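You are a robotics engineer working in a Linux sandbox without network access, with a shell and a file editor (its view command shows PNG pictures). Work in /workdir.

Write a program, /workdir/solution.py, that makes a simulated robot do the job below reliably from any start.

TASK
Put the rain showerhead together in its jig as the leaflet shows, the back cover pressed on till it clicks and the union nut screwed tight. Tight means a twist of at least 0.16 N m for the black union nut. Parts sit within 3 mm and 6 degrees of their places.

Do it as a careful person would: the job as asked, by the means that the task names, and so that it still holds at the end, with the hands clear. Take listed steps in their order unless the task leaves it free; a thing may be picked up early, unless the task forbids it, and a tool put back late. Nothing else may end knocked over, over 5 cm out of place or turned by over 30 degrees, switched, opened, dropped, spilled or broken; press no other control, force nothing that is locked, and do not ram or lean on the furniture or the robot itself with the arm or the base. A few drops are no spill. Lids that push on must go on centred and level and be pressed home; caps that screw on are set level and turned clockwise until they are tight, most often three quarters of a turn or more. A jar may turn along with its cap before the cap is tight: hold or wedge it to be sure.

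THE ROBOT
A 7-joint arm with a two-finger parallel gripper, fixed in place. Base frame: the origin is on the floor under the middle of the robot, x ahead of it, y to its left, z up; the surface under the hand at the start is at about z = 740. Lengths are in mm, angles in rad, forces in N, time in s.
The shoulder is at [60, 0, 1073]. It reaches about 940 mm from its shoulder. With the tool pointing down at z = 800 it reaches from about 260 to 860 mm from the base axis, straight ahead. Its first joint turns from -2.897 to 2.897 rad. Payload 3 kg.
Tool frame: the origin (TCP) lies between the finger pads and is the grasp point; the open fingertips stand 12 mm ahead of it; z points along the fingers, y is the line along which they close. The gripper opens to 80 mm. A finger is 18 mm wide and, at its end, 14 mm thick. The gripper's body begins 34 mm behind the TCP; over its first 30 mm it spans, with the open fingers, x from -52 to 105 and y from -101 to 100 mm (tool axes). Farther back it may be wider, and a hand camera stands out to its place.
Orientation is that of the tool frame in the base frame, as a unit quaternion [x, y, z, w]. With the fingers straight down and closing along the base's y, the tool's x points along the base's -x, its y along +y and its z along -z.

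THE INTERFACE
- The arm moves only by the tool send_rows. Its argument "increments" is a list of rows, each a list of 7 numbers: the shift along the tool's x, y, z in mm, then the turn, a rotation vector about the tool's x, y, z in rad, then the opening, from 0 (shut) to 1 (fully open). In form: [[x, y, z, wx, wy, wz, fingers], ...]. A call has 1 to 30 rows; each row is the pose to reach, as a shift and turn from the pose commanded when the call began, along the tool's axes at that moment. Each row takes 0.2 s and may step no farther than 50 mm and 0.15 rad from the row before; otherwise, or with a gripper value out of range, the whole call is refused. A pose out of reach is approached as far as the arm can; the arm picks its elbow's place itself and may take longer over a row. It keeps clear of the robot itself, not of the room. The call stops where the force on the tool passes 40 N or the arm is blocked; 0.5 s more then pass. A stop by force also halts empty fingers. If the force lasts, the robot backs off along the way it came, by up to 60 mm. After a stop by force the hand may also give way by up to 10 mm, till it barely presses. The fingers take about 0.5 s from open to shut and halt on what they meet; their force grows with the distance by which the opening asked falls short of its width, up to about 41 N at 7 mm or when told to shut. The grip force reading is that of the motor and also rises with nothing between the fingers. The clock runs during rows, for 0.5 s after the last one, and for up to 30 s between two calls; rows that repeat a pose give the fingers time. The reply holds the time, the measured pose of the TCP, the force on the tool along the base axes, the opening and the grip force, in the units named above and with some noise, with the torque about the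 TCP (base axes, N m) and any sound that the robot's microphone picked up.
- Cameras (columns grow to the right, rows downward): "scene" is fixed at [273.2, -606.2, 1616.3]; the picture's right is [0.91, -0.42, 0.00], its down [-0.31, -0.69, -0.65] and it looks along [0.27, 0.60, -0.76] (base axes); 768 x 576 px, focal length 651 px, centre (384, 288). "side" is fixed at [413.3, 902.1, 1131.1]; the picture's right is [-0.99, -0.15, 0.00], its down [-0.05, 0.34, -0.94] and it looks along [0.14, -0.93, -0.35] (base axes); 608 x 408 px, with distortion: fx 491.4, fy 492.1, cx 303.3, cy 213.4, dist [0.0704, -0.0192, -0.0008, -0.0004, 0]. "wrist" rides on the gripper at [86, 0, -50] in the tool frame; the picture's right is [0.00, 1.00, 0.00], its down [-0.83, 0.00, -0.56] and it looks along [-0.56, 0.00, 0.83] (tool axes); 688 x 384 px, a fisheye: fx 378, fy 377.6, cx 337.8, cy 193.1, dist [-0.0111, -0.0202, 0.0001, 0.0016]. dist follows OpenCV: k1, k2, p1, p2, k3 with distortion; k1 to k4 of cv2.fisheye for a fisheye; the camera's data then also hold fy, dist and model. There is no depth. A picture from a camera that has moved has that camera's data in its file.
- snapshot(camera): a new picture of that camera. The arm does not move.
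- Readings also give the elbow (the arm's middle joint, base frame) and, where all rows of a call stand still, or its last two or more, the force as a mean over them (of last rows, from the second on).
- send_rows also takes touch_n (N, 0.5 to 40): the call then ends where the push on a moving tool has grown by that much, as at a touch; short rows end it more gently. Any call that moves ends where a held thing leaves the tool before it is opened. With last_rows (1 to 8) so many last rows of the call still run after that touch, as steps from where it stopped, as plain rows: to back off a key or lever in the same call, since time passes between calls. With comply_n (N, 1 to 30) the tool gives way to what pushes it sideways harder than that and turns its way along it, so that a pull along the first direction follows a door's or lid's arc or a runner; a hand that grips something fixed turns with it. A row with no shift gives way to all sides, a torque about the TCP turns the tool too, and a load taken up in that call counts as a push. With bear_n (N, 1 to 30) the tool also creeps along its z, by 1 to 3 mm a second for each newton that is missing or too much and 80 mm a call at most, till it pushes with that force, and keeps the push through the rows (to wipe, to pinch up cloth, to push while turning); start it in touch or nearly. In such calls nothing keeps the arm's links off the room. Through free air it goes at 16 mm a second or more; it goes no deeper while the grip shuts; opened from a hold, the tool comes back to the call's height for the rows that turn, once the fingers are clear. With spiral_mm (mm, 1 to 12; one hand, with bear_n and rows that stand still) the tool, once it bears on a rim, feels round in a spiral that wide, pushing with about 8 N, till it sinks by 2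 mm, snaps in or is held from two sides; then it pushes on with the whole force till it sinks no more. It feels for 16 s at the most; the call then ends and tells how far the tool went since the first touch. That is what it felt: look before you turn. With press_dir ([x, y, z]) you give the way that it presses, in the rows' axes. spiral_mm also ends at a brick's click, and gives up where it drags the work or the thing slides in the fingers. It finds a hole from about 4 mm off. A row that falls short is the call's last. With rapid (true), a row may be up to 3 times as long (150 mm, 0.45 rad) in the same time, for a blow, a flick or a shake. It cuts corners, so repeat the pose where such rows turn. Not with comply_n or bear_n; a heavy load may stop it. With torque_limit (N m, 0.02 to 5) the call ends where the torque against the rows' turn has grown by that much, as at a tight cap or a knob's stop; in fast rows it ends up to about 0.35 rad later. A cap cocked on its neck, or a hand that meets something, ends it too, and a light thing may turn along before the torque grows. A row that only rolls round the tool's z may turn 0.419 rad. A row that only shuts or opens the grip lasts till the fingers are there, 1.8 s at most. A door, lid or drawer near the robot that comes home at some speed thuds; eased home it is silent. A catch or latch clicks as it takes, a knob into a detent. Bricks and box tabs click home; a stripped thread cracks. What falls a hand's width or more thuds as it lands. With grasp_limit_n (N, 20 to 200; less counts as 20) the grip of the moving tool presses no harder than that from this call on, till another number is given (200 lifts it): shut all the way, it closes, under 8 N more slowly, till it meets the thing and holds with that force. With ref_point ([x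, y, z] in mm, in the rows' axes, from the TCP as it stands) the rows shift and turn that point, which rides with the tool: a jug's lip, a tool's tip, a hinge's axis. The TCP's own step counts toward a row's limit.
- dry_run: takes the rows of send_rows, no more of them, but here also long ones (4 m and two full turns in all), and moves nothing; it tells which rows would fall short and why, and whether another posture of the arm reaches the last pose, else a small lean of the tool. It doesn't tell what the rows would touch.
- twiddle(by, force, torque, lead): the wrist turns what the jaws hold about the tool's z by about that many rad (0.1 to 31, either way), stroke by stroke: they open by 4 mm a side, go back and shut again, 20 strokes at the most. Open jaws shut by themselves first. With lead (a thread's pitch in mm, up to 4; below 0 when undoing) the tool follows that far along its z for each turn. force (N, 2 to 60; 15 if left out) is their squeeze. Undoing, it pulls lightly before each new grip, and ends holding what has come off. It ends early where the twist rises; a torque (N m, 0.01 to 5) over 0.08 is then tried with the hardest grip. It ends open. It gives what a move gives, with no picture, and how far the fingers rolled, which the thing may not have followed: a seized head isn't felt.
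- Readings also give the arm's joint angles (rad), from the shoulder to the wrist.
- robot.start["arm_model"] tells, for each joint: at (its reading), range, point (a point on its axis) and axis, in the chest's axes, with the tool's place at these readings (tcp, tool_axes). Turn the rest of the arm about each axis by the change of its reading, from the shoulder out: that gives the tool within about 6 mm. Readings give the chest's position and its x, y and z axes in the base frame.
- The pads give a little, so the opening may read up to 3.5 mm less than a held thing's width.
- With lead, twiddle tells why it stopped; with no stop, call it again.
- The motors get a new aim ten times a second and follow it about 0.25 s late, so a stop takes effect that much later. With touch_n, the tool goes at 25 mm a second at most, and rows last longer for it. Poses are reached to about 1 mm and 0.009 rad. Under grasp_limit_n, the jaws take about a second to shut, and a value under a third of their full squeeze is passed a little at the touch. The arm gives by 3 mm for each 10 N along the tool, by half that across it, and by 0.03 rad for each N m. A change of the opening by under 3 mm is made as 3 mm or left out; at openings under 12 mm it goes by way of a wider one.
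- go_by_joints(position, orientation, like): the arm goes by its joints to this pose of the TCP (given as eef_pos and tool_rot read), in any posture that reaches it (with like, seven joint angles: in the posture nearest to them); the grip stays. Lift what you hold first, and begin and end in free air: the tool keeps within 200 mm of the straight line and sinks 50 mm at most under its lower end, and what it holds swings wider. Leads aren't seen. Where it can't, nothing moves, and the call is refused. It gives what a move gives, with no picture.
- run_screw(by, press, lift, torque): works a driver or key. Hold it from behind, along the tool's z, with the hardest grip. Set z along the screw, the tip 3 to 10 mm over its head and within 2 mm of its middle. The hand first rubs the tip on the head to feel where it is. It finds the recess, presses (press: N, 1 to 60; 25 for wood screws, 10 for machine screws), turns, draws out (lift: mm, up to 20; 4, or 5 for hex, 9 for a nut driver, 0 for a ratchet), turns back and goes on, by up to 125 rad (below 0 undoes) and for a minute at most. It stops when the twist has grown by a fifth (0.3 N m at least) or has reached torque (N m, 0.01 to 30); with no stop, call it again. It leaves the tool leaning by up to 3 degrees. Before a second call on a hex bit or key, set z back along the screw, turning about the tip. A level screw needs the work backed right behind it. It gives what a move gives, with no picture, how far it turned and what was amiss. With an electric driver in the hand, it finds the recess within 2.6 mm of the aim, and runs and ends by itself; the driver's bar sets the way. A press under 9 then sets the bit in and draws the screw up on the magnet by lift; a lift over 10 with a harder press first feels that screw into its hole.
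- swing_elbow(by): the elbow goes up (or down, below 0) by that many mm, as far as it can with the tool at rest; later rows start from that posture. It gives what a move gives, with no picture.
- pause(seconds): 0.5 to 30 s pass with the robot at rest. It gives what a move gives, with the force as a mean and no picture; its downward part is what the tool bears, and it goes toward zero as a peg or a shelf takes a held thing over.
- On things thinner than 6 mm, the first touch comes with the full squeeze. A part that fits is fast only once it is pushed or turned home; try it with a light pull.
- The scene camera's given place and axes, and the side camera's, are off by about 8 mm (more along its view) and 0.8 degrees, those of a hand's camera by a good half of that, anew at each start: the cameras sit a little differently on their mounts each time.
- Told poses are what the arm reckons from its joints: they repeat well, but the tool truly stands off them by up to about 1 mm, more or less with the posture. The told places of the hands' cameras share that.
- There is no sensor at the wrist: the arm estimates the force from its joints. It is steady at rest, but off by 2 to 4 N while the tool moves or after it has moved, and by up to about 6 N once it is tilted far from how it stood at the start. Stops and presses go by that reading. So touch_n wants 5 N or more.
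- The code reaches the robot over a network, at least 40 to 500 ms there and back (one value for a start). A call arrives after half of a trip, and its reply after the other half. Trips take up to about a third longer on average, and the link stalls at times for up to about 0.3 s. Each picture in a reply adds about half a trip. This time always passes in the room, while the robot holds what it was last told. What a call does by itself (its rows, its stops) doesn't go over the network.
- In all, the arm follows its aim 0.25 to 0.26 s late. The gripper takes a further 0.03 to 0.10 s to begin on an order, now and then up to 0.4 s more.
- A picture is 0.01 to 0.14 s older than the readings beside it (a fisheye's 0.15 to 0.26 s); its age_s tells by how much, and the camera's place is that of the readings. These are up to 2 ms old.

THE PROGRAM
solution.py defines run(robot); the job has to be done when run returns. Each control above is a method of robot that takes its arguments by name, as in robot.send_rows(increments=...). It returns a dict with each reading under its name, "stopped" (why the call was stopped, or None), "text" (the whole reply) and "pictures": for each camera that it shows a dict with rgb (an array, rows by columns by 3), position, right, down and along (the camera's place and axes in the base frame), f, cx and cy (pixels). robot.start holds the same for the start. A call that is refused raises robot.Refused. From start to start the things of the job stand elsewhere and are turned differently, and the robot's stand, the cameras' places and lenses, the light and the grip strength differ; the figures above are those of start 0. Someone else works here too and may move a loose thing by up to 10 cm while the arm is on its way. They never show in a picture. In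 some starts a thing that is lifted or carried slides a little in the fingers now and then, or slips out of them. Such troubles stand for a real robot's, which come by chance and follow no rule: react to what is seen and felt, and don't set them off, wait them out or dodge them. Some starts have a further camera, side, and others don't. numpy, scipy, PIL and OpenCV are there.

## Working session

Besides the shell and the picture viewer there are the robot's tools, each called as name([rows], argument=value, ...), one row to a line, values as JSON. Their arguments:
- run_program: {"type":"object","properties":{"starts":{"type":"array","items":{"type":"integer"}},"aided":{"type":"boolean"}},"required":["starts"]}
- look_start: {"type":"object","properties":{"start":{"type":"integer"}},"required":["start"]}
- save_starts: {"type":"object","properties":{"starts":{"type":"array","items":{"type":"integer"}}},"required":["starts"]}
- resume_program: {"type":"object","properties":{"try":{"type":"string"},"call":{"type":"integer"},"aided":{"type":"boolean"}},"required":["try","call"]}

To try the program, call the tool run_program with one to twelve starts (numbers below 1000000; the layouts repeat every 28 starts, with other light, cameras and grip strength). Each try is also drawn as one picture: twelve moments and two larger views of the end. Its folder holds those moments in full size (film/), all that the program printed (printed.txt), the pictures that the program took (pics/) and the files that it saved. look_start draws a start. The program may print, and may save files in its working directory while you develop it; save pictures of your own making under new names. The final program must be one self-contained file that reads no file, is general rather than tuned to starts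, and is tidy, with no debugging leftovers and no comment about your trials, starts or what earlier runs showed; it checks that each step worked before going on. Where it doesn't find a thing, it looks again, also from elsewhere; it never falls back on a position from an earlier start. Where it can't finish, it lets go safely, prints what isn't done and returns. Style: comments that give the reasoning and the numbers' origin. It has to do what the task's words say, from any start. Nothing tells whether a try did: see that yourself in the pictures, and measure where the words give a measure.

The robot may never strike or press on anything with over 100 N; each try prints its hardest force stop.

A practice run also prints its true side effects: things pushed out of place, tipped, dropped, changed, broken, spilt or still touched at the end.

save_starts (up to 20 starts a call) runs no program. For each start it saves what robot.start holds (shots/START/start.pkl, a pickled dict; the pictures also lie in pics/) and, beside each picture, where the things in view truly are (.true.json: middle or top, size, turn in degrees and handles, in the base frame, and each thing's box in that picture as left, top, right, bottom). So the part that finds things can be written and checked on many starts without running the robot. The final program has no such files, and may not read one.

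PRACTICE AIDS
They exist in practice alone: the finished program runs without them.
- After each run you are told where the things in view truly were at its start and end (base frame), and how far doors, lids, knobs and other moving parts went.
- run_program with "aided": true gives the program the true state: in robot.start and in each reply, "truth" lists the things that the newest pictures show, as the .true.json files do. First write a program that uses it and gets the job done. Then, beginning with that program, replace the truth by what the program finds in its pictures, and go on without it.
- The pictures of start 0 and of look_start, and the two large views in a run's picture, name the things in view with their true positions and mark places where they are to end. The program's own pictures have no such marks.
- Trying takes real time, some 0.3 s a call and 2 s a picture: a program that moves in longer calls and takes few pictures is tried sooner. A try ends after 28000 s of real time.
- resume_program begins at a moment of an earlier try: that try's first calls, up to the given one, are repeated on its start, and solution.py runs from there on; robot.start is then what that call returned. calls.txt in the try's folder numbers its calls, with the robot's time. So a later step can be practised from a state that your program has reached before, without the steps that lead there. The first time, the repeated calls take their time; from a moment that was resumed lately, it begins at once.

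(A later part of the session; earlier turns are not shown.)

```bash
cd /workdir/dev && cat src/a_head.py src/b_shapes.py src/c_vision.py
```

```text
"""Puts the rain showerhead together in its jig, as the leaflet shows.

Four nozzle strips go into the face plate, the water spreader across them, and the back cover on top, pressed till
it clicks. The flow limiter, the strainer washer and the ball joint go into its neck, and the union nut is screwed tight.

The cameras' told places are off by more than the parts' clearances, so the wrist camera is first calibrated on the
face plate. From then on every pose comes from fitting the edges of a simple model to wrist pictures: before a part is
gripped, in the hand over its place, and after it is let go. A part that is not where it should be is looked for anew,
however it lies.

Lengths are in mm, forces in N, and angles in rad or, where they go through rad(), in degrees.
"""

import contextlib
import copy
import itertools
from dataclasses import dataclass, replace

import cv2
import numpy as np
from scipy.optimize import least_squares
from scipy.spatial import ConvexHull
from scipy.spatial.transform import Rotation

rad = np.radians
TABLE = 740.0                       # height of the table, from the task


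# ---------------------------------------------------------------- poses (4 x 4, mm)

def pose(at=(0, 0, 0), turn=(0, 0, 0)):
    """Pose from a place and a rotation vector."""
    t = np.eye(4)
    t[:3, :3] = Rotation.from_rotvec(turn).as_matrix()
    t[:3, 3] = at
    return t


def upright(x, y, z, yaw=0.0):
    return pose((x, y, z), (0, 0, yaw))


def raised(t, dz):
    return pose((0, 0, dz)) @ t


def inv(t):
    return np.linalg.inv(t)


def apply(t, points):
    return np.asarray(points, float) @ t[:3, :3].T + t[:3, 3]


def six(t):
    """Place and rotation vector of a pose, in one row."""
    return np.r_[t[:3, 3], Rotation.from_matrix(t[:3, :3]).as_rotvec()]


def nudged(t, d):
    """A pose shifted and turned along its own axes."""
    return t @ pose(d[:3], d[3:])


def yaw_of(t):
    return np.arctan2(t[1, 0], t[0, 0])


def tilt_of(t):
    return np.arccos(np.clip(t[2, 2], -1, 1))


def wrap(angle, period=2 * np.pi):
    return (angle + period / 2) % period - period / 2


def ramp(value, zero, one):
    """0 at `zero`, 1 at `one`, and straight between."""
    return np.clip((value - zero) / (one - zero), 0, 1)


# ---------------------------------------------------------------- shapes

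def block(*levels):
    """Corners of a convex block from levels (z, half length, half width)."""
    return np.array([(i * a, j * b, z) for z, a, b in levels for i in (-1, 1) for j in (-1, 1)], float)


def barrel(*levels):
    """Corners of a convex round body from levels (z, radius)."""
    angles = np.linspace(0, 2 * np.pi, 36, endpoint=False)
    return np.array([(r * np.cos(a), r * np.sin(a), z) for z, r in levels for a in angles])


def disc(x, y, z, radius, shade):
    """Rim of a level round mark: rows of point, tangent, the face's normal and shade.

    The shade is 1 if the mark is lighter than what is round it, -1 if it is darker, and 0 if it may be either."""
    return np.array([(x + radius * np.cos(a), y + radius * np.sin(a), z, -np.sin(a), np.cos(a), 0, 0, 0, 1, shade)
                     for a in np.linspace(0, 2 * np.pi, max(8, int(4 * radius)), endpoint=False)])


def moved(where, mark):
    return np.c_[apply(where, mark[:, :3]), mark[:, 3:6] @ where[:3, :3].T, mark[:, 6:9] @ where[:3, :3].T, mark[:, 9]]


def faces_of(corners):
    return np.unique(ConvexHull(corners).equations.round(6), axis=0)


class Shape:
    """Convex solids with flat marks on them, and points along all their edges to look for in a picture.

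    Edges under `lowest` are left out; `repeats` are the shifts by which the marks repeat."""

    def __init__(self, solids=(), marks=(), spacing=2.0, lowest=-1.0, repeats=()):
        self.solids, self.marks, self.spacing = list(solids), list(marks), spacing
        self.repeats = [pose(sign * np.array(shift)) for shift in repeats for sign in (-1, 1)]
        self.faces = [faces_of(s) for s in solids]
        rows = [np.c_[m, np.zeros((len(m), 8))] for m in marks]
        for corners in solids:
            hull = ConvexHull(corners)
            for i, (triangle, neighbours) in enumerate(zip(hull.simplices, hull.neighbors)):
                for k, j in enumerate(neighbours):
                    one, other = hull.equations[i], hull.equations[j]
                    if j < i or one[:3] @ other[:3] > 0.9999:
                        continue
                    a, b = corners[np.delete(triangle, k)]
                    length = np.linalg.norm(b - a)
                    n = max(1, round(length / spacing))
                    rows += [[np.r_[a + (b - a) * (m + 0.5) / n, (b - a) / length, np.zeros(4), one, other]] for m in range(n)]
        rows = np.vstack(rows)
        rows = rows[rows[:, 2] > lowest]
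        self.points, self.tangents, self.normals, self.shades = rows[:, :3], rows[:, 3:6], rows[:, 6:9], rows[:, 9]
        self.sides = rows[:, 10:14], rows[:, 14:]       # the two faces that meet at a solid's edge

    def narrowed(self, factor):
        """The shape squeezed along its y."""
        return Shape([s * (1, factor, 1) for s in self.solids],
                     [m * (1, factor, 1, 1, factor, 1, 1, 1, 1, 1) for m in self.marks], self.spacing)

    def placed(self, where):
        return Shape([apply(where, s) for s in self.solids], [moved(where, m) for m in self.marks], self.spacing)

    def outline(self, eye):
        """Which points lie on a mark or on a solid's outline, and unhidden, as seen from `eye`."""
        one, other = (side @ np.r_[eye, 1] > 0 for side in self.sides)
        # A mark that is seen at under 15 degrees is too flat to be told.
        sight = eye - self.points
        steep = (sight * self.normals).sum(1) > 0.26 * np.linalg.norm(sight, axis=1)
        index = np.flatnonzero(np.where(self.normals.any(1), steep, one != other))
        for faces in self.faces:
            index = index[~hidden(self.points[index], eye, faces, -0.25)]
        return index


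def hidden(points, eye, faces, grow):
    """Whether the lines from the points to the eye pass through a convex solid, grown by `grow` mm."""
    here = points @ faces[:, :3].T + faces[:, 3] - grow
    change = here - (faces[:, :3] @ eye + faces[:, 3] - grow)
    cross = here / np.where(np.abs(change) < 1e-9, 1e-9, change)
    enter = np.where(change > -1e-9, cross, 0).max(1, initial=0)
    leave = np.where(change > -1e-9, 1, cross).min(1, initial=1)
    return enter < leave


# ---------------------------------------------------------------- pictures

# The wrist camera's nominal seat in the tool frame; its columns are right, down and along.
CAMERA = np.array([[0, -0.8268, -0.5625, 86], [1, 0, 0, 0], [0, -0.5625, 0.8268, -50], [0, 0, 0, 1]])


def finger(opening, side):
    """What one finger hides: the pad, and the link that slants outward behind it (tool frame)."""
    return np.array([(x, side * (opening / 2 + y), z) for x in (-9.5, 9.5)
                     for y, z in ((-0.5, 12.5), (14, 12.5), (-0.5, -40), (14, -40))]), \
        np.array([(x, side * (opening / 2 + y), z) for x in (-11, 11)
                  for y, z in ((10, -4), (15, -4), (10, -45), (42, -45))])


def paints_of(rgb):
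    """How much each pixel looks like each material (0 to 1), with the table as the reference for cast and light."""
    r, g, b = np.log(cv2.GaussianBlur(np.float32(rgb), (0, 0), 0.7) + 6).transpose(2, 0, 1)
    green, warm, light = g - (r + b) / 2, r - b, (r + g + b) / 3
    # `green` is 0.2 on the table, 0.7 on the limiter, -0.2 on the washer and 0 on all that is grey.
    plain = (np.abs(green - 0.21) < 0.11) & (np.abs(warm - 0.05) < 0.3)
    if plain.mean() > 0.01:
        warm, light = warm - np.median(warm[plain]), light - np.median(light[plain])
    plain = (plain & (light > -0.9)).astype(np.float32)
    light = light - cv2.blur(light * plain, (91, 91)) / (cv2.blur(plain, (91, 91)) + 0.01)
    untinted, dark = ramp(np.abs(warm), 0.35, 0.2), ramp(light, -0.55, -0.85)
    neutral = untinted * ramp(np.abs(green - 0.01), 0.11, 0.06)
    paints = {"table": untinted * ramp(green, 0.07, 0.13) * ramp(green, 0.42, 0.32) * (1 - dark),
              "black": np.maximum(neutral * ramp(light, 0.25, 0.05), dark),
              "pale": neutral * ramp(light, -0.4, -0.1),
              "chrome": neutral,
              "blue": ramp(warm, -0.35, -0.6),
              "red": ramp(warm, 0.25, 0.45) * ramp(green, 0.0, -0.08),
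              "wood": ramp(warm, 0.2, 0.4) * ramp(np.abs(green - 0.08), 0.2, 0.12),
              "green": ramp(green, 0.36, 0.5)}
    return {name: np.float16(image) for name, image in paints.items()}


class View:
    """A picture with its camera, and the solids that stand in the way."""

    def __init__(self, picture, mount=np.eye(4), opening=None, seat=CAMERA):
        self.rgb = np.ascontiguousarray(picture["rgb"], np.uint8)
        self.told = np.eye(4)
        self.told[:3, :3] = Rotation.from_matrix(np.c_[picture["right"], picture["down"], picture["along"]]).as_matrix()
        self.told[:3, 3] = picture["position"]
        self.mount = mount              # how the camera truly sits against its told place
        self.focal = np.array([picture["f"], picture.get("fy", picture["f"])])
        self.centre = np.array([picture["cx"], picture["cy"]])
        self.fisheye = picture["dist"] if picture.get("model") == "fisheye" else None
        self.tool = self.told @ inv(seat)
        self.blockers = []
        self.free = np.ones(self.rgb.shape[:2], np.float32)     # 0 where something known fills the picture
        self._slopes = {}
        self.paints = paints_of(self.rgb)
        if opening is not None:
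            self.block([s for side in (-1, 1) for s in finger(opening, side)], self.tool)

    @property
    def eye(self):
        return (self.told @ self.mount)[:3, 3]

    def block(self, solids, where):
        """Notes solids whose place is known: they hide edges, and are not taken for anything else."""
        for corners in solids:
            corners = apply(where, corners)
            self.blockers.append(faces_of(corners))
            # Straight edges bend in a fisheye, so points between the corners are drawn too.
            ends = corners[ConvexHull(corners).simplices]
            points = np.vstack([ends[:, 0] + f * (ends[:, k] - ends[:, 0]) for k in (1, 2) for f in np.linspace(0, 1, 5)])
            hull = cv2.convexHull(np.round(self.project(points)).astype(np.int32))
            cv2.fillConvexPoly(self.free, hull, 0)
            cv2.polylines(self.free, [hull], True, 0, 7)

    def past(self, things):
        """The same view with further (solids, pose) pairs blocked."""
        view = copy.copy(self)
        view.blockers, view.free = list(self.blockers), self.free.copy()
        for solids, where in things:
            view.block(solids, where)
        return view

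    def project(self, points):
        q = apply(inv(self.told @ self.mount), points)
        if self.fisheye is None:
            return q[..., :2] / np.maximum(q[..., 2:], 1e-6) * self.focal + self.centre
        radius = np.hypot(q[..., 0], q[..., 1]) + 1e-9
        angle = np.minimum(np.arctan2(radius, q[..., 2]), 1.4)
        bent = angle * np.polyval([*self.fisheye[::-1], 1], angle ** 2)
        return q[..., :2] * (bent / radius)[..., None] * self.focal + self.centre

    def sees(self, points, border=4):
        uv = self.project(points)
        seen = ((uv > border) & (uv < np.array(self.rgb.shape[1::-1]) - 1 - border)).all(-1)
        for faces in self.blockers:
            seen[seen] = ~hidden(points[seen], self.eye, faces, 0.7)
        return seen

    def slopes(self, blur):
        """Colour gradients to the right and downward, as parts of the local brightness. Only the last are kept."""
        if blur not in self._slopes:
            self._slopes.clear()
            soft = cv2.GaussianBlur(np.float32(self.rgb), (0, 0), blur)
            level = cv2.GaussianBlur(cv2.transform(soft, np.full((1, 3), 1 / 3)), (0, 0), 2.5)
            scale = cv2.merge([float(np.hypot(blur, 1)) / 8 / (level + 25)] * 3)
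            self._slopes[blur] = [cv2.Sobel(soft, -1, *d) * scale for d in ((1, 0), (0, 1))]
        return self._slopes[blur]


def sample(image, uv):
    """Bilinear values of an image at an array of pixel places; 0 outside it."""
    uv = uv.astype(np.float32)
    return cv2.remap(image, uv[..., 0], uv[..., 1], cv2.INTER_LINEAR)


def strength(slope, shades):
    """How strong an edge is, from the colour slope across it; a mark counts only with the right sign."""
    colours = np.moveaxis(slope, -1, 0)
    grey = sum(colours) / 3
    tint = sum((colour - grey) ** 2 for colour in colours)
    return np.where(shades == 0, np.sqrt(grey ** 2 + 2.25 * tint), np.maximum(grey * np.float32(shades), 0))


class Edges:
    """The edge points of a shape that one view shows, and how they move in it with the shape's pose."""

    def __init__(self, view, shape, where):
        index = shape.outline(apply(inv(where), view.eye))
        index = index[view.sees(apply(where, shape.points[index]))]
        self.view, self.where = view, where
        self.points, self.shades = shape.points[index], shape.shades[index]
        # Marks, edges along x and other edges each have an equal say, however few their points.
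        self.groups = np.where(self.shades != 0, 0, 1 + (np.abs(shape.tangents[index, 0]) < 0.7))
        self.uv = view.project(apply(where, self.points))
        along = view.project(apply(where, self.points + 0.1 * shape.tangents[index])) - self.uv
        # Marks run anticlockwise seen from above, so that this normal points into them.
        self.normals = along[:, ::-1] * (1, -1) / (np.linalg.norm(along, axis=1, keepdims=True) + 1e-9)

    def motion(self):
        """Pixels per mm and per rad (points, 2, 6) for a nudge of the shape along its own axes."""
        columns = [self.view.project(apply(nudged(self.where, d), self.points)) for d in np.eye(6) * 1e-4]
        return (np.stack(columns, -1) - self.uv[..., None]) / 1e-4

    def offsets(self, reach):
        """For each point: how far along its normal the best edge nearby lies (pixels), and its strength."""
        steps = np.arange(-2 * reach - 1, 2 * reach + 1.01, 0.5)
        uv = self.uv[:, None] + steps[:, None] * self.normals[:, None]
        slope = sum(sample(s, uv) * n[:, None, None] for s, n in zip(self.view.slopes(0.7), self.normals.T))
        s = strength(slope, self.shades[:, None])
        before, middle, after = s[:, :-2], s[:, 1:-1], s[:, 2:]
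        peaks = middle * ((middle >= before) & (middle > after))
        best = np.arange(len(s)), (peaks * np.exp(-0.5 * (steps[1:-1] / reach) ** 2)).argmax(1)
        fine = 0.25 * (before - after)[best] / np.minimum((before - 2 * middle + after)[best], -1e-6)
        return steps[1:-1][best[1]] + np.clip(fine, -0.25, 0.25), peaks[best]


CLEAR_EDGE = 0.08       # strength of a plain edge; grain and soft shadows stay under a third of it


def search(views, shape, where, spread):
    """Rough pose: tries many nudges within about two spreads, on ever sharper edges."""
    seen = [(edges, edges.motion()) for edges in (Edges(view, shape, where) for view in views) if len(edges.uv) >= 12]
    if not seen:
        return where
    random = np.random.default_rng(0)
    best = np.zeros((1, 6))
    for blur, share, count in ((3, 1, 1500), (2, 0.3, 700), (1.2, 0.12, 500), (1.2, 0.05, 300)):
        tries = np.vstack([best, best[np.arange(count) % len(best)] + random.normal(size=(count, 6)) * spread * share])
        score = -0.003 * ((tries / spread) ** 2).sum(1)
        for edges, motion in seen:
            some = slice(None, None, 1 + len(edges.uv) // 300)
            places = np.float32(edges.uv[some] + np.tensordot(tries, motion[some], (1, 2)))
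            slope = sum(sample(s, places) * n[some, None] for s, n in zip(edges.view.slopes(blur), np.float32(edges.normals.T)))
            s = strength(slope, edges.shades[some])
            score += (s / (s + CLEAR_EDGE)).mean(1) / len(seen)
        best = tries[np.argsort(-score)[:20]]
    return nudged(where, best[0])


def refine(views, shape, where, guess, spread):
    """Least squares on the edge offsets, held near `guess` by `spread`.

    Returns the pose and its support: the share of edge points that the pictures bear out."""
    support = 0.0
    for reach in (3, 2, 1.5, 1, 1, 1):
        seen = [edges for edges in (Edges(view, shape, where) for view in views) if len(edges.uv) >= 12]
        if not seen:
            return where, 0.0
        rows = np.vstack([np.einsum("ni,nij->nj", edges.normals, edges.motion()) for edges in seen])
        misses, strengths = np.hstack([edges.offsets(reach) for edges in seen])
        weights = ramp(strengths, CLEAR_EDGE / 4, CLEAR_EDGE)
        borne = (np.abs(misses) < 1.2) * ramp(weights, 0, 0.4)
        groups = np.concatenate([edges.groups for edges in seen])
        support = np.mean([borne[groups == g].mean() for g in range(3) if (groups == g).sum() >= 4])
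        astray, firmness, step = six(inv(guess) @ where), 1 / np.square(spread), np.zeros(6)
        for _ in range(4):
            w = weights / (1 + ((misses - rows @ step) / (0.5 * reach)) ** 2)
            step = np.linalg.solve(rows.T * w @ rows + np.diag(firmness), rows.T * w @ misses - firmness * astray)
        where = nudged(where, step)
    return where, support


def fit(view, shape, guess, spread, *more_views):
    """Pose of a shape near `guess`; spread: how far off that may be along its own axes, in mm and degrees."""
    spread = np.r_[spread[:3], rad(spread[3:])] + 1e-4
    views = [view, *more_views]
    best = refine(views, shape, search(views, shape, guess, spread), guess, spread)
    # Where marks repeat, a fit may sit one mark off: step to a neighbour for as long as that fits better.
    while shape.repeats and spread[0] > 2 and best[1] > 0.3:
        shifted = max((refine(views, shape, best[0] @ step, best[0] @ step, spread) for step in shape.repeats),
                      key=lambda f: f[1])
        if shifted[1] < best[1] + 0.02:
            break
        best = shifted
    return best


def spots(view, bands, z, centre, reach, yaws, extent):
    """Places within `reach` of `centre` where the picture, flattened onto height z, shows a pattern of paints.

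    bands(x, y) gives (paint, mask) pairs over the pattern's own axes, out to `extent` mm.
    Returns (score, pose on the table) pairs, the best first."""
    cell = 2.0 if extent < 60 else 4.0
    steps = np.arange(-reach - extent, reach + extent, cell)
    x, y = np.meshgrid(centre[0] + steps, centre[1] + steps)
    points = np.dstack([x, y, np.full_like(x, z)])
    uv = view.project(points)
    seen = sample(view.free, uv)
    flat = {paint: sample(np.float32(view.paints[paint]), uv) * seen for paint, _ in bands(x, y)}
    steps = np.arange(-(extent // cell), extent // cell + 1) * cell
    u, v = np.meshgrid(steps, steps)
    best, best_yaw = np.zeros(x.shape), np.zeros(x.shape)
    for yaw in yaws:
        score = 1.0
        for paint, mask in bands(u * np.cos(yaw) + v * np.sin(yaw), v * np.cos(yaw) - u * np.sin(yaw)):
            hits, looked = (cv2.filter2D(image, -1, np.float32(mask / mask.sum()), borderType=cv2.BORDER_CONSTANT)
                            for image in (flat[paint], seen))
            # A fifth of the thing may be out of sight, and half of the table round it.
            score = score * hits / np.maximum(looked, 0.5 if paint == "table" else 0.8)
        best_yaw[score > best] = yaw
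        best = np.maximum(best, score)
    peaks = (best > 0.15) & (best == cv2.dilate(best, np.ones((9, 9))))
    peaks &= np.maximum(np.abs(x - centre[0]), np.abs(y - centre[1])) <= reach
    found = [(best[i], upright(x[i], y[i], TABLE, best_yaw[i])) for i in zip(*np.nonzero(peaks))]
    return sorted(found, key=lambda f: -f[0])
```

```bash
cd /workdir/dev && cat src/d_parts.py src/e_arm.py src/f_plan.py
```

```text
# ---------------------------------------------------------------- the parts
# Sizes are in mm, measured in close-up pictures. A part's frame lies in the middle of its foot,
# with z up and x along it. The plate's x runs along its pockets.

POCKETS = (-63, -24, 24, 63)
PLATE_FOOT = 10.0                   # the jig's board is this thick


def pocket_dots(y):
    return [disc(14 * i, y + 8 * j, 4, 1.7, 1) for i in range(-5, 6) for j in (-1, 0, 1)]


def strip_dots(pitch, radius):
    return [disc(x, y, 5.8, radius, -1) for x in range(-70, 71, pitch) for y in (-9.5, 9.5)]


PLATE = Shape(marks=[dot for y in POCKETS for dot in pocket_dots(y)], repeats=[(14, 0, 0), (0, 8, 0)])
WALL, RIM = 10.5, 15.5              # heights of the pockets' walls and of the rim over the plate's foot
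COVER_TOP, NECK_TOP = 35.0, 64.0    # likewise, with the cover on
# The jig's board and frame, then the plate: its centre post and the four sides of its rim.
JIG = [block((-10, 108, 108), (0, 108, 108)), block((0, 100, 100), (7, 100, 100)), block((0, 7, 4), (29, 7, 4)),
       *[apply(upright(0, 0, 0, k * np.pi / 2), block((0, 3, 90), (RIM, 3, 90)) + (87, 0, 0)) for k in range(4)]]
# The leaflet is a sheet of 420 by 300 mm that leans back by 30 degrees; x points away from the reader.
SHEET = apply(pose((0, 0, 3), (0, rad(30), 0)), block((0, 0.5, 210), (300, 0.5, 210)))
LEAFLET = Shape([SHEET], spacing=6)
LEAFLET_STAND = np.vstack([SHEET, block((0, 95, 210)) + (95, 0, 0)])


@dataclass(eq=False)
class Kind:
    """What a kind of part looks like and how it is taken."""
    shape: Shape
    paint: str
    patch: tuple        # length, width and height of the patch of that paint which it shows from above
    ways: int           # how many turns about its z look alike; round parts are planned in 24
    width: float        # between the fingers
    tips: float         # height of the fingertips over its foot
    alongs: tuple = (0,)        # places along its x where it may be held
    pinch: float = 0.0          # the opening asked for to hold it
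    distinct: float = 1.0       # the share of its outline that stands out from the table

    @property
    def opening(self):
        return self.width + (9 if self.ways == 2 else 13)


STRIP = block((0, 78, 14), (5.8, 78, 14)), block((5.8, 58, 4.6), (14.2, 58, 4.6), (15, 57.2, 3.8))
GREY = Kind(Shape(STRIP, strip_dots(14, 1.45), repeats=[(14, 0, 0)]), "pale", (156, 28, 6), 2, 9.2, 8.8, (0, -22, 22, -44, 44))
# The blue strips pass the centre post, so they are held beside their middle.
BLUE = Kind(Shape(STRIP, strip_dots(28, 1.95)), "blue", (156, 28, 6), 2, 9.2, 7.8, (-22, 22, -44, 44))
SPREADER = Kind(Shape([block((0, 71.2, 12.3), (0.7, 71.9, 13), (9.5, 71.9, 13), (10.2, 71.2, 12.3))],
                      [disc(x, 0, 10.2, 2.3, -1) for x in POCKETS]), "pale", (144, 26, 6), 2, 26, 2.5, (0, -42, 42))
COVER = Kind(Shape([block((0, 90, 90), (20.5, 90, 90), (24.2, 78.4, 78.4)), barrel((24.2, 16.6), (52, 16.6))],
                   [disc(0, 0, 51.9, 10.05, -1)], 3), "black", (180, 180, 14), 4, 34, 30)
LIMITER = Kind(Shape([barrel((0, 8.6), (1.1, 9.7), (11.3, 9.7), (12, 9))], [], 1), "green", (20, 20, 6), 24, 19.5, 5)
# The rubber washer would squash under a full grip, so it is only pinched.
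WASHER = Kind(Shape([barrel((0, 8.6), (1.1, 9.7), (9.3, 9.7), (10.2, 8.8))], [disc(0, 0, 10.2, 5.8, 0)], 1),
              "red", (20, 20, 5), 24, 19.4, 4, pinch=15.9)
# The ball mirrors what is round it, so only the stem's edges are looked for.
BALL = Kind(Shape([barrel((0, 9.6), (5, 9.6)), barrel((5, 9.6), (8, 11.5), (13, 12.5), (18, 11.5), (22, 8.7), (23.3, 6.8)),
                   barrel((23.3, 6.8), (30, 6.8)), barrel((30, 9.1), (31, 10), (42.7, 10), (44.2, 9.3))],
                  [disc(0, 0, 44.2, 6.25, -1)], 1, lowest=23), "chrome", (21, 21, 32), 24, 19.6, 32)
NUT = Kind(Shape([barrel((0, 20), (1, 21.1), (25.8, 21.1), (28.2, 18.7))], [disc(0, 0, 28.2, 10.7, 0)], 1.5),
           "black", (42, 42, 16), 24, 42, 13)


def tipped(kind, degrees, core=1.0, **changes):
    """A round part tipped over towards x, as a kind of its own; `core` is the share of its radius that shows."""
    turn = pose(turn=(0, rad(degrees), 0))
    corners = apply(turn, np.vstack(kind.shape.solids))
    low, high = corners.min(0), corners.max(0)
    where = pose((-(low[0] + high[0]) / 2, 0, 8 * (1 - core) - low[2])) @ turn @ np.diag([core, core, 1, 1])
    return replace(kind, shape=kind.shape.placed(where), **changes)


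# How each round part may lie after a fall: on its side, and on its head. The ball joint rests on ball and stem;
# where its chrome is steeper than 45 degrees it mirrors the table, so that only a core shows, a little raised.
TIPPED = {LIMITER: (tipped(LIMITER, 90, ways=1, tips=1.5, alongs=(3,)), tipped(LIMITER, 180, tips=1.5)),
          WASHER: (tipped(WASHER, 90, ways=1, tips=1.5, alongs=(3,)), tipped(WASHER, 180, tips=1.5)),
          BALL: (tipped(BALL, 95, 0.75, ways=1, tips=2, alongs=(14,), distinct=0.85), tipped(BALL, 180, tips=30, distinct=0.85)),
          NUT: (tipped(NUT, 90, ways=1, tips=9), tipped(NUT, 180, tips=7))}


def jig_spots(view, centre, reach):
    """The black plate in its wooden frame."""
    def bands(x, y):
        r = np.maximum(np.abs(x), np.abs(y))
        return ("black", r < 89), ("wood", (r > 93) & (r < 108)), ("table", (r > 115) & (r < 124))
    return spots(view, bands, TABLE + 17, centre, reach, rad(np.arange(0, 90, 3)), 177)


def leaflet_spots(view, centre, facing):
    """The leaflet's lower margin, with the table in front of it; x points away from the robot."""
    def bands(x, y):
        return ("pale", (x > 0) & (x < 12) & (np.abs(y) < 210)), ("table", (x > -12) & (x < 0) & (np.abs(y) < 240))
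    return spots(view, bands, TABLE, centre, 300, facing + rad(np.arange(-45, 45, 2)), 243)


def part_spots(view, kind, centre, reach):
    """A patch of the part's paint and size with the table all round it."""
    length, width, height = kind.patch

    def bands(x, y):
        r = np.hypot(x, y) - width / 2 if kind.ways > 4 else np.maximum(np.abs(x) - length / 2, np.abs(y) - width / 2)
        return (kind.paint, r < -1), ("table", (r > 7) & (r < 16))
    yaws = [0] if kind.ways > 4 else rad(np.arange(0, 360 / kind.ways, 6))
    return spots(view, bands, TABLE + height, centre, reach, yaws, np.hypot(length, width) / 2 + 23)


def cover_spots(view, kind, plate):
    """Places on the back cover, beside its neck, where something breaks its smooth top."""
    top, (_, width, height) = raised(plate, COVER_TOP), kind.patch
    view = view.past([([barrel((0, 19), (31, 19))], top)])
    inside = np.zeros_like(view.free)
    cv2.fillConvexPoly(inside, cv2.convexHull(np.int32(view.project(apply(top, block((0, 81, 81)))))), 1)
    edges = ramp(np.hypot(*(strength(slope, 0) for slope in view.slopes(1.2))), CLEAR_EDGE / 4, CLEAR_EDGE)
    view.paints = {"edge": cv2.dilate(edges * inside * view.free, np.ones((5, 5)))}
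    found = spots(view, lambda x, y: [("edge", np.hypot(x, y) < width / 2 + 3)], top[2, 3] + 8, plate[:2, 3], 120, [0], width)
    return [(score, raised(where, top[2, 3] - TABLE)) for score, where in found]


def shows_dots(view, where):
    """Whether the limiter's upper face has the six dark dots, which lie on a ring of 5.6 mm radius."""
    ring = sample(np.float32(view.rgb[..., 1]), view.project(apply(where, barrel((12, 5.6))))[None])
    return ring.min() < 0.7 * ring.max()


def tint_in_neck(view, plate, z):
    """How much more green than red a ring at height z in the neck is, against the neck's grey rim (log ratio)."""
    inner, rim = (np.median(sample(np.float32(view.rgb), view.project(apply(plate, barrel(ring)))[None])[0], 0)
                  for ring in ((z, 7.4), (NECK_TOP, 13)))
    red, green, _ = np.log((inner + 1) / (rim + 1))
    return green - red


def plate_in(view, near):
    """The face plate's pose as one view shows it, or None: first the jig's frame, then the dots in the pockets."""
    for _, jig in jig_spots(view, near, 70)[:1]:
        where, support = max((fit(view, PLATE, jig @ upright(0, 0, PLATE_FOOT, turn), (5, 5, 4, 0.5, 0.5, 1.5))
                              for turn in (0, np.pi / 2)), key=lambda f: f[1])
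        if support > 0.8:
            return where
    return None


def calibrate(views, sightings):
    """The camera's mount and the plate's pose that make all sightings of the plate agree, and the worst miss."""
    corners = block((4, 60, 60))
    first = sightings[0]
    sightings = [s @ upright(0, 0, 0, np.pi * (s[:3, 0] @ first[:3, 0] < 0)) for s in sightings]
    seen = [apply(inv(v.told @ v.mount) @ s, corners) for v, s in zip(views, sightings)]

    def misses(x):
        plate = apply(nudged(first, x[6:]), corners)
        sighted = [apply(v.told @ pose(x[:3], x[3:6]), s) for v, s in zip(views, seen)]
        # The views tell the plate's height only to about 1 mm, so the table's height has a say in it.
        return np.r_[(sighted - plate).ravel(), plate[:, 2].mean() - (TABLE + PLATE_FOOT + 4)]

    result = least_squares(misses, np.zeros(12), x_scale=[1, 1, 1, 0.01, 0.01, 0.01] * 2)
    return pose(result.x[:3], result.x[3:6]), nudged(first, result.x[6:]), np.abs(result.fun).max()


# ---------------------------------------------------------------- the arm

SHOULDER = np.array([60.0, 0.0, 1073.0])
DOWNWARD = np.diag([-1.0, 1.0, -1.0, 1.0])


def hand(at=(0, 0, 0), yaw=0.0, lean=0.0, roll=0.0):
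    """Tool pose with the fingers down and the camera looking towards `yaw`.

    `lean` swings the fingertips forward, the way the camera looks; `roll` swings them sideways."""
    return upright(*at, yaw) @ pose(turn=(0, -lean, 0)) @ pose(turn=(roll, 0, 0)) @ DOWNWARD


STRAIGHT_DOWN = -34                 # the lean, in degrees, at which the wrist camera looks straight down


def looking_at(point, distance, yaw, lean=0.0):
    """Tool pose that has a point on the wrist camera's axis."""
    return hand(point, yaw, lean) @ pose(-apply(CAMERA, (0, 0, distance)))


def bearing(point):
    return np.arctan2(point[1], point[0])


def swing_and_twist(tool):
    """The rotation vector that takes straight down to the tool's z, and its yaw against its bearing from the base."""
    axis = np.cross((0, 0, -1), tool[:3, 2])
    swing = axis * np.arccos(np.clip(-tool[2, 2], -1, 1)) / (np.linalg.norm(axis) + 1e-12)
    yaw = yaw_of(pose(turn=-swing) @ tool @ DOWNWARD)
    return swing, wrap(yaw - bearing(tool[:2, 3]) - np.mean(TWIST)) + np.mean(TWIST)


TWIST = (-1.75, 3.3)                # the last joint's range in these terms, less 0.33 rad at either end


def spare_reach(tool):
    """How far the wrist is inside the arm's reach: it lies 207 mm behind the TCP and 88 mm beside the forearm's end,
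    which comes 719 mm from the shoulder."""
    d = apply(tool, (0, 0, -207)) - SHOULDER
    span = np.hypot(d[2], np.hypot(d[0], d[1]) - 88)
    return min(719 - span, span - 230)


def between(start, end, step=40.0):
    """Poses from `start` (left out) to `end`, one row apart, on a line that keeps off the robot's own base."""
    (swing, twist), (end_swing, end_twist) = swing_and_twist(start), swing_and_twist(end)
    inner = min(340, np.hypot(*start[:2, 3]), np.hypot(*end[:2, 3]))

    def at(f):
        place = start[:3, 3] + f * (end[:3, 3] - start[:3, 3])
        place[:2] *= max(1, inner / np.hypot(*place[:2]))
        yaw = bearing(place) + twist + f * (end_twist - twist)
        return pose(place, swing + f * (end_swing - swing)) @ hand(yaw=yaw)

    count = max(1, int(np.ceil(np.linalg.norm(end[:3, 3] - start[:3, 3]) / step)))
    while True:
        poses = [at(f) for f in np.linspace(0, 1, count + 1)]
        steps = np.array([six(inv(a) @ b) for a, b in zip(poses, poses[1:])])
        if np.linalg.norm(steps[:, :3], axis=1).max() < 45 and np.linalg.norm(steps[:, 3:], axis=1).max() < 0.13:
            return poses[1:]
        count += 1 + count // 8


class Setback(Exception):
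    """A step went wrong in a way that looking again and trying anew may mend."""


class Stuck(Exception):
    """The job cannot go on."""


class Arm:
    def __init__(self, robot):
        self.robot = robot
        self.reading = robot.start
        self.opening = min(80.0, robot.start["grip_width"])      # as last asked
        self.heard = ""
        self.mount = np.eye(4)
        self.bias = np.zeros(3)     # the tool's place as the camera's data tell it, less its own reading
        self.seats = np.zeros((0, 6))       # equations for the camera's told seat, three from each picture

    @property
    def tool(self):
        return pose(self.reading["eef_pos"] + self.bias, Rotation.from_quat(self.reading["tool_rot"]).as_rotvec())

    @property
    def width(self):
        return self.reading["grip_width"]

    def side_push(self, zero):
        """The level part of the force on the tool, counted from the reading `zero`, along the tool's axes."""
        return np.subtract(self.reading["ft_force"], zero["ft_force"]) * (1, 1, 0) @ self.tool[:3, :3]

    def send(self, rows, **options):
        """Runs rows of shift and turn; says whether they ran to their end."""
        rows = [[*map(float, row), self.opening / 80] for row in rows]
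        try:
            self.reading = self.robot.send_rows(increments=rows, **options)
        except self.robot.Refused as refusal:
            raise Setback(f"a move was refused ({refusal})") from refusal
        self.heard += str(self.reading.get("heard", ""))
        return not self.reading["stopped"] and "out of reach" not in self.reading["text"]

    def follow(self, poses, **options):
        """Goes through poses; says whether it got to the last.

        Rows count from the measured pose, so that small errors never add up. Twenty to a call
        keep the turn within a call under half a revolution."""
        for first in range(0, len(poses), 20):
            back = inv(self.tool)
            if not self.send([six(back @ p) for p in poses[first:first + 20]], **options):
                return False
        return True

    def move(self, *targets, step=40.0):
        """Goes through free air by way of the given poses."""
        # The arm lags and would cut the corners, so it rests for a row at each.
        poses = [p for a, b in zip((self.tool, *targets), targets) for p in between(a, b, step) + [b]]
        if not self.follow(poses):
            raise Setback(f"the arm did not get through ({self.reading['stopped'] or 'out of reach'})")

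    def unwind(self):
        """Sweeps close to the shoulder twist the upper arm bit by bit; this takes the twist out. Only for high poses."""
        if abs(self.reading["joint angles"][2]) > 0.4:
            b = bearing(self.tool[:2, 3])
            self.move(hand((520 * np.cos(b), 520 * np.sin(b), 1100), b))
            with contextlib.suppress(self.robot.Refused):       # the job can go on with the twist, too
                self.reading = self.robot.go_by_joints(position=[*map(float, self.reading["eef_pos"])],
                                                       orientation=[*map(float, self.reading["tool_rot"])],
                                                       like=[float(b), 0, 0, 2, 0, 1.2, 0])

    def settle(self, target, within=0.5):
        """The joints stick and slip by most of a millimetre: corrects until the tool stands right sideways."""
        for attempt in range(6):
            miss = six(inv(self.tool) @ target)
            shift = target[:3, 3] - self.tool[:3, 3]
            if np.hypot(*shift[:2]) < within + 0.1 * attempt and abs(shift[2]) < 1 and np.abs(miss[3:]).max() < 0.007:
                return
            # A full correction of a small miss tends to overshoot.
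            self.move(target if np.linalg.norm(shift) > 3 else nudged(self.tool, 0.7 * miss))

    def lower(self, distance, touch=7.0):
        """Feels straight down in rows of 2 mm; says whether it touched."""
        return not self.follow(between(self.tool, raised(self.tool, -distance), 2.0), touch_n=touch)

    def sink_to(self, target, aim, slack):
        """Lowers a part from `aim` mm over its place into it; says whether it got within `slack` of the bottom."""
        self.settle(raised(target, aim + 2.5))
        zero = self.reading
        self.lower(aim + 4.5)
        # A part that stands on a rim mostly slips in under a steady push; else the tool feels round for the hole.
        for rows, feeling in ((10, {}), (2, {"spiral_mm": 4})):
            if self.tool[2, 3] - target[2, 3] > slack:
                self.send([np.zeros(6)] * rows, bear_n=6, press_dir=[*map(float, -self.tool[2, :3])], **feeling)
        sunk = self.tool[2, 3] - target[2, 3] < slack
        # A push to the side that is left would drag the work along when the hand rises.
        for _ in range(4):
            if np.linalg.norm(self.side_push(zero)) > 4.5:
                self.send([np.r_[self.side_push(zero) / 5, 0, 0, 0]] * 2)
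        return sunk

    def press(self, enough):
        """Pushes straight down, 3 N more at a time, until two steps after enough() or the arm's own limit; then lets up.

        Pushing down, the arm also pushes outward with a third of the force, so each step takes that back.
        It gives by about 2 N per mm downward and 4 N per mm sideways."""
        zero, gone, further = np.array(self.reading["ft_force"]), np.zeros(3), 2
        while further and gone[2] > -26:
            further -= enough()
            step = np.r_[(self.reading["ft_force"] - zero)[:2] / 4, -1.5] - 0.4 * upright(0, 0, 0, bearing(self.tool[:2, 3]))[:3, 0]
            gone += step
            if not self.send([np.r_[step @ self.tool[:3, :3], 0, 0, 0]] * 3):
                gone[:] = 0         # after a stop by force the arm has let up by itself
                break
        back = -gone @ self.tool[:3, :3]
        self.send([np.r_[back * f, 0, 0, 0] for f in np.linspace(0.2, 1, 5)])

    def grip(self, opening, **options):
        """The fingers may start late and overshoot on rubber, so the rows go on for a while."""
        self.opening = float(np.clip(opening, 0, 80))
        self.send([np.zeros(6)] * 4, **options)

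    def clasp(self, opening=0.0):
        """Fingers that shut at full speed strike with 40 N, so they meet the part gently and only then squeeze."""
        self.grip(opening, grasp_limit_n=20)
        self.grip(opening, grasp_limit_n=200)

    def look(self):
        """A picture from the wrist camera.

        Its told place differs from the nominal one by a shift that turns with the tool, of some mm at most,
        and by a level one of about 1 mm that does not. Pictures in different turns tell the two apart."""
        reply = self.robot.snapshot(camera="wrist")
        self.heard += str(reply.get("heard", ""))
        picture, turn = reply["pictures"]["wrist"], self.tool[:3, :3]
        shift = np.subtract(picture["position"], self.reading["eef_pos"]) - turn @ CAMERA[:3, 3]
        self.seats = np.vstack([self.seats, np.c_[turn, np.eye(3, 2), shift]])
        seat = pose(np.linalg.lstsq(self.seats[:, :5], self.seats[:, 5], rcond=0.1)[0][:3]) @ CAMERA
        view = View(picture, self.mount, self.width, seat)
        self.bias = view.tool[:3, 3] - self.reading["eef_pos"]
        return view


# ---------------------------------------------------------------- room for the hand

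def lattice(xs, ys, zs):
    """Points at most 9 mm apart on the faces of a box."""
    axes = [np.linspace(a, b, 1 + int(np.ceil((b - a) / 9))) for a, b in (xs, ys, zs)]
    points = np.stack(np.meshgrid(*axes), -1).reshape(-1, 3)
    return points[((points == points.min(0)) | (points == points.max(0))).any(1)]


# The hand behind the fingers (tool frame): its body, the wrist camera on its bracket, and a box at the rear.
BODY = np.vstack([lattice((-22, 22), (-101, 101), (-34, -34)), lattice((-32, 32), (-101, 101), (-60, -60)),
                  lattice((-32, 32), (-101, 101), (-100, -100)), lattice((76, 112), (-18, 18), (-84, -50)),
                  lattice((32, 76), (-18, 18), (-66, -66)), lattice((-55, -32), (-36, 36), (-84, -48))])


def finger_points(opening):
    y = opening / 2
    one = np.vstack([lattice((-9, 9), (y, y + 14.5), (-12, 12)), lattice((-10, 10), (y + 32, y + 32), (-26, -26))])
    return np.vstack([one, one * (1, -1, 1)])


class Room:
    """Convex obstacles, given as (solids, pose) pairs."""

    def __init__(self, things):
        solids = [apply(where, corners) for group, where in things for corners in group]
        self.solids = [(faces_of(s), s.min(0) - 30, s.max(0) + 30) for s in solids]

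    def clearance(self, points):
        """The least distance of the points from the obstacles, up to 30 mm; below 0 inside one."""
        least = 30.0
        for faces, low, high in self.solids:
            near = points[((points > low) & (points < high)).all(1)]
            if len(near):
                least = min(least, (near @ faces[:, :3].T + faces[:, 3]).max(1).min())
        return least


def grip_at(kind, along, turn=0, lean=0, roll=0):
    """Tool pose in a part's frame (mm and degrees), with the lowest corner of the pads at the height of the tips."""
    tool = hand((along, 0, 0), rad(turn), rad(lean), rad(roll))
    return raised(tool, kind.tips - apply(tool, block((12, 9, kind.width / 2 + 3)))[:, 2].min())


def grips(kind):
    """Ways to hold a part, as (cost, tool pose in the part's frame), the plainest first.

    Leaning gains reach. Rolling also takes the hand's long body away from the leaflet, but only a strip's
    rib is thin enough to turn into such a grip. The cover's neck is round, so the hand may turn about it."""
    rolls = (0, 5, -5, 10, -10, 14, -14) if kind in (GREY, BLUE) else (0,)
    turns = (0, 15, -15, 30, -30, 45) if kind is COVER else (0, 180) if kind.ways == 1 else (0,)
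    leans = (0, 6, -6, 12, -12, 18, -18, 24, -24, 30, -30, -36)
    found = [(abs(lean) / 10 + abs(roll) / 3 + abs(wrap(turn, 180)) / 60 + 0.3 * rank, grip_at(kind, along, turn, lean, roll))
             for lean, roll, turn, (rank, along) in itertools.product(leans, rolls, turns, enumerate(kind.alongs))]
    return sorted(found, key=lambda f: f[0])


def tipping_grip(kind):
    """The grip that stands a tipped part up. With more lean, the back of the hand would meet the table."""
    return grip_at(kind, kind.alongs[0] + 7, lean=-47)


def squared(grasp, kind):
    """The grip once the fingers have centred the part between them and turned it square to their pads."""
    across = grasp[:3, 1] * (1, 1, 0) if kind.ways > 2 else np.array([0, np.sign(grasp[1, 1]), 0])
    across = across / np.linalg.norm(across)
    tips = apply(grasp, (0, 0, 9))
    grasp = pose(tips, np.cross(grasp[:3, 1], across)) @ pose(-tips) @ grasp
    return pose(-across * (grasp[:3, 3] @ across)) @ grasp


def strain(tool):
    """What a pose costs the arm: very much if it is out of reach, no end if the last joint would be at its stop."""
    twist, spare = swing_and_twist(tool)[1], spare_reach(tool)
    # A steep lean uses up some of that joint's range, and one with the fingers outward stretches the wrist straight.
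    low, high = (-0.8, 2.1) if tilt_of(tool @ DOWNWARD) > rad(42) else TWIST
    if not low < twist < high:
        return np.inf
    return ramp(spare, 20, 6) + 0.1 * abs(twist - 0.4) + (100 - spare) * (spare < 6)


def crowding(clearance):
    """What it costs to come near something: nothing from 12 mm on, and steeply more under 3 mm."""
    return 2 * ramp(clearance, 12, 3) + 3 * max(0, 3 - clearance)


def likeness(tool, other):
    """1 for the same tool pose, 0 for one that is 20 mm or 20 degrees away."""
    d = six(inv(other) @ tool)
    return ramp(np.linalg.norm(d[:3]), 20, 0) * ramp(np.linalg.norm(d[3:]), rad(20), 0)


def alike(kind, where):
    return [where @ upright(0, 0, 0, 2 * np.pi * k / kind.ways) for k in range(kind.ways)]


def coincide(one, other, kind):
    """Whether two poses are the same place for a kind of part."""
    return np.hypot(*(one - other)[:2, 3]) < 14 and (kind.ways > 4 or abs(wrap(yaw_of(one) - yaw_of(other), np.pi)) < 0.2)
```

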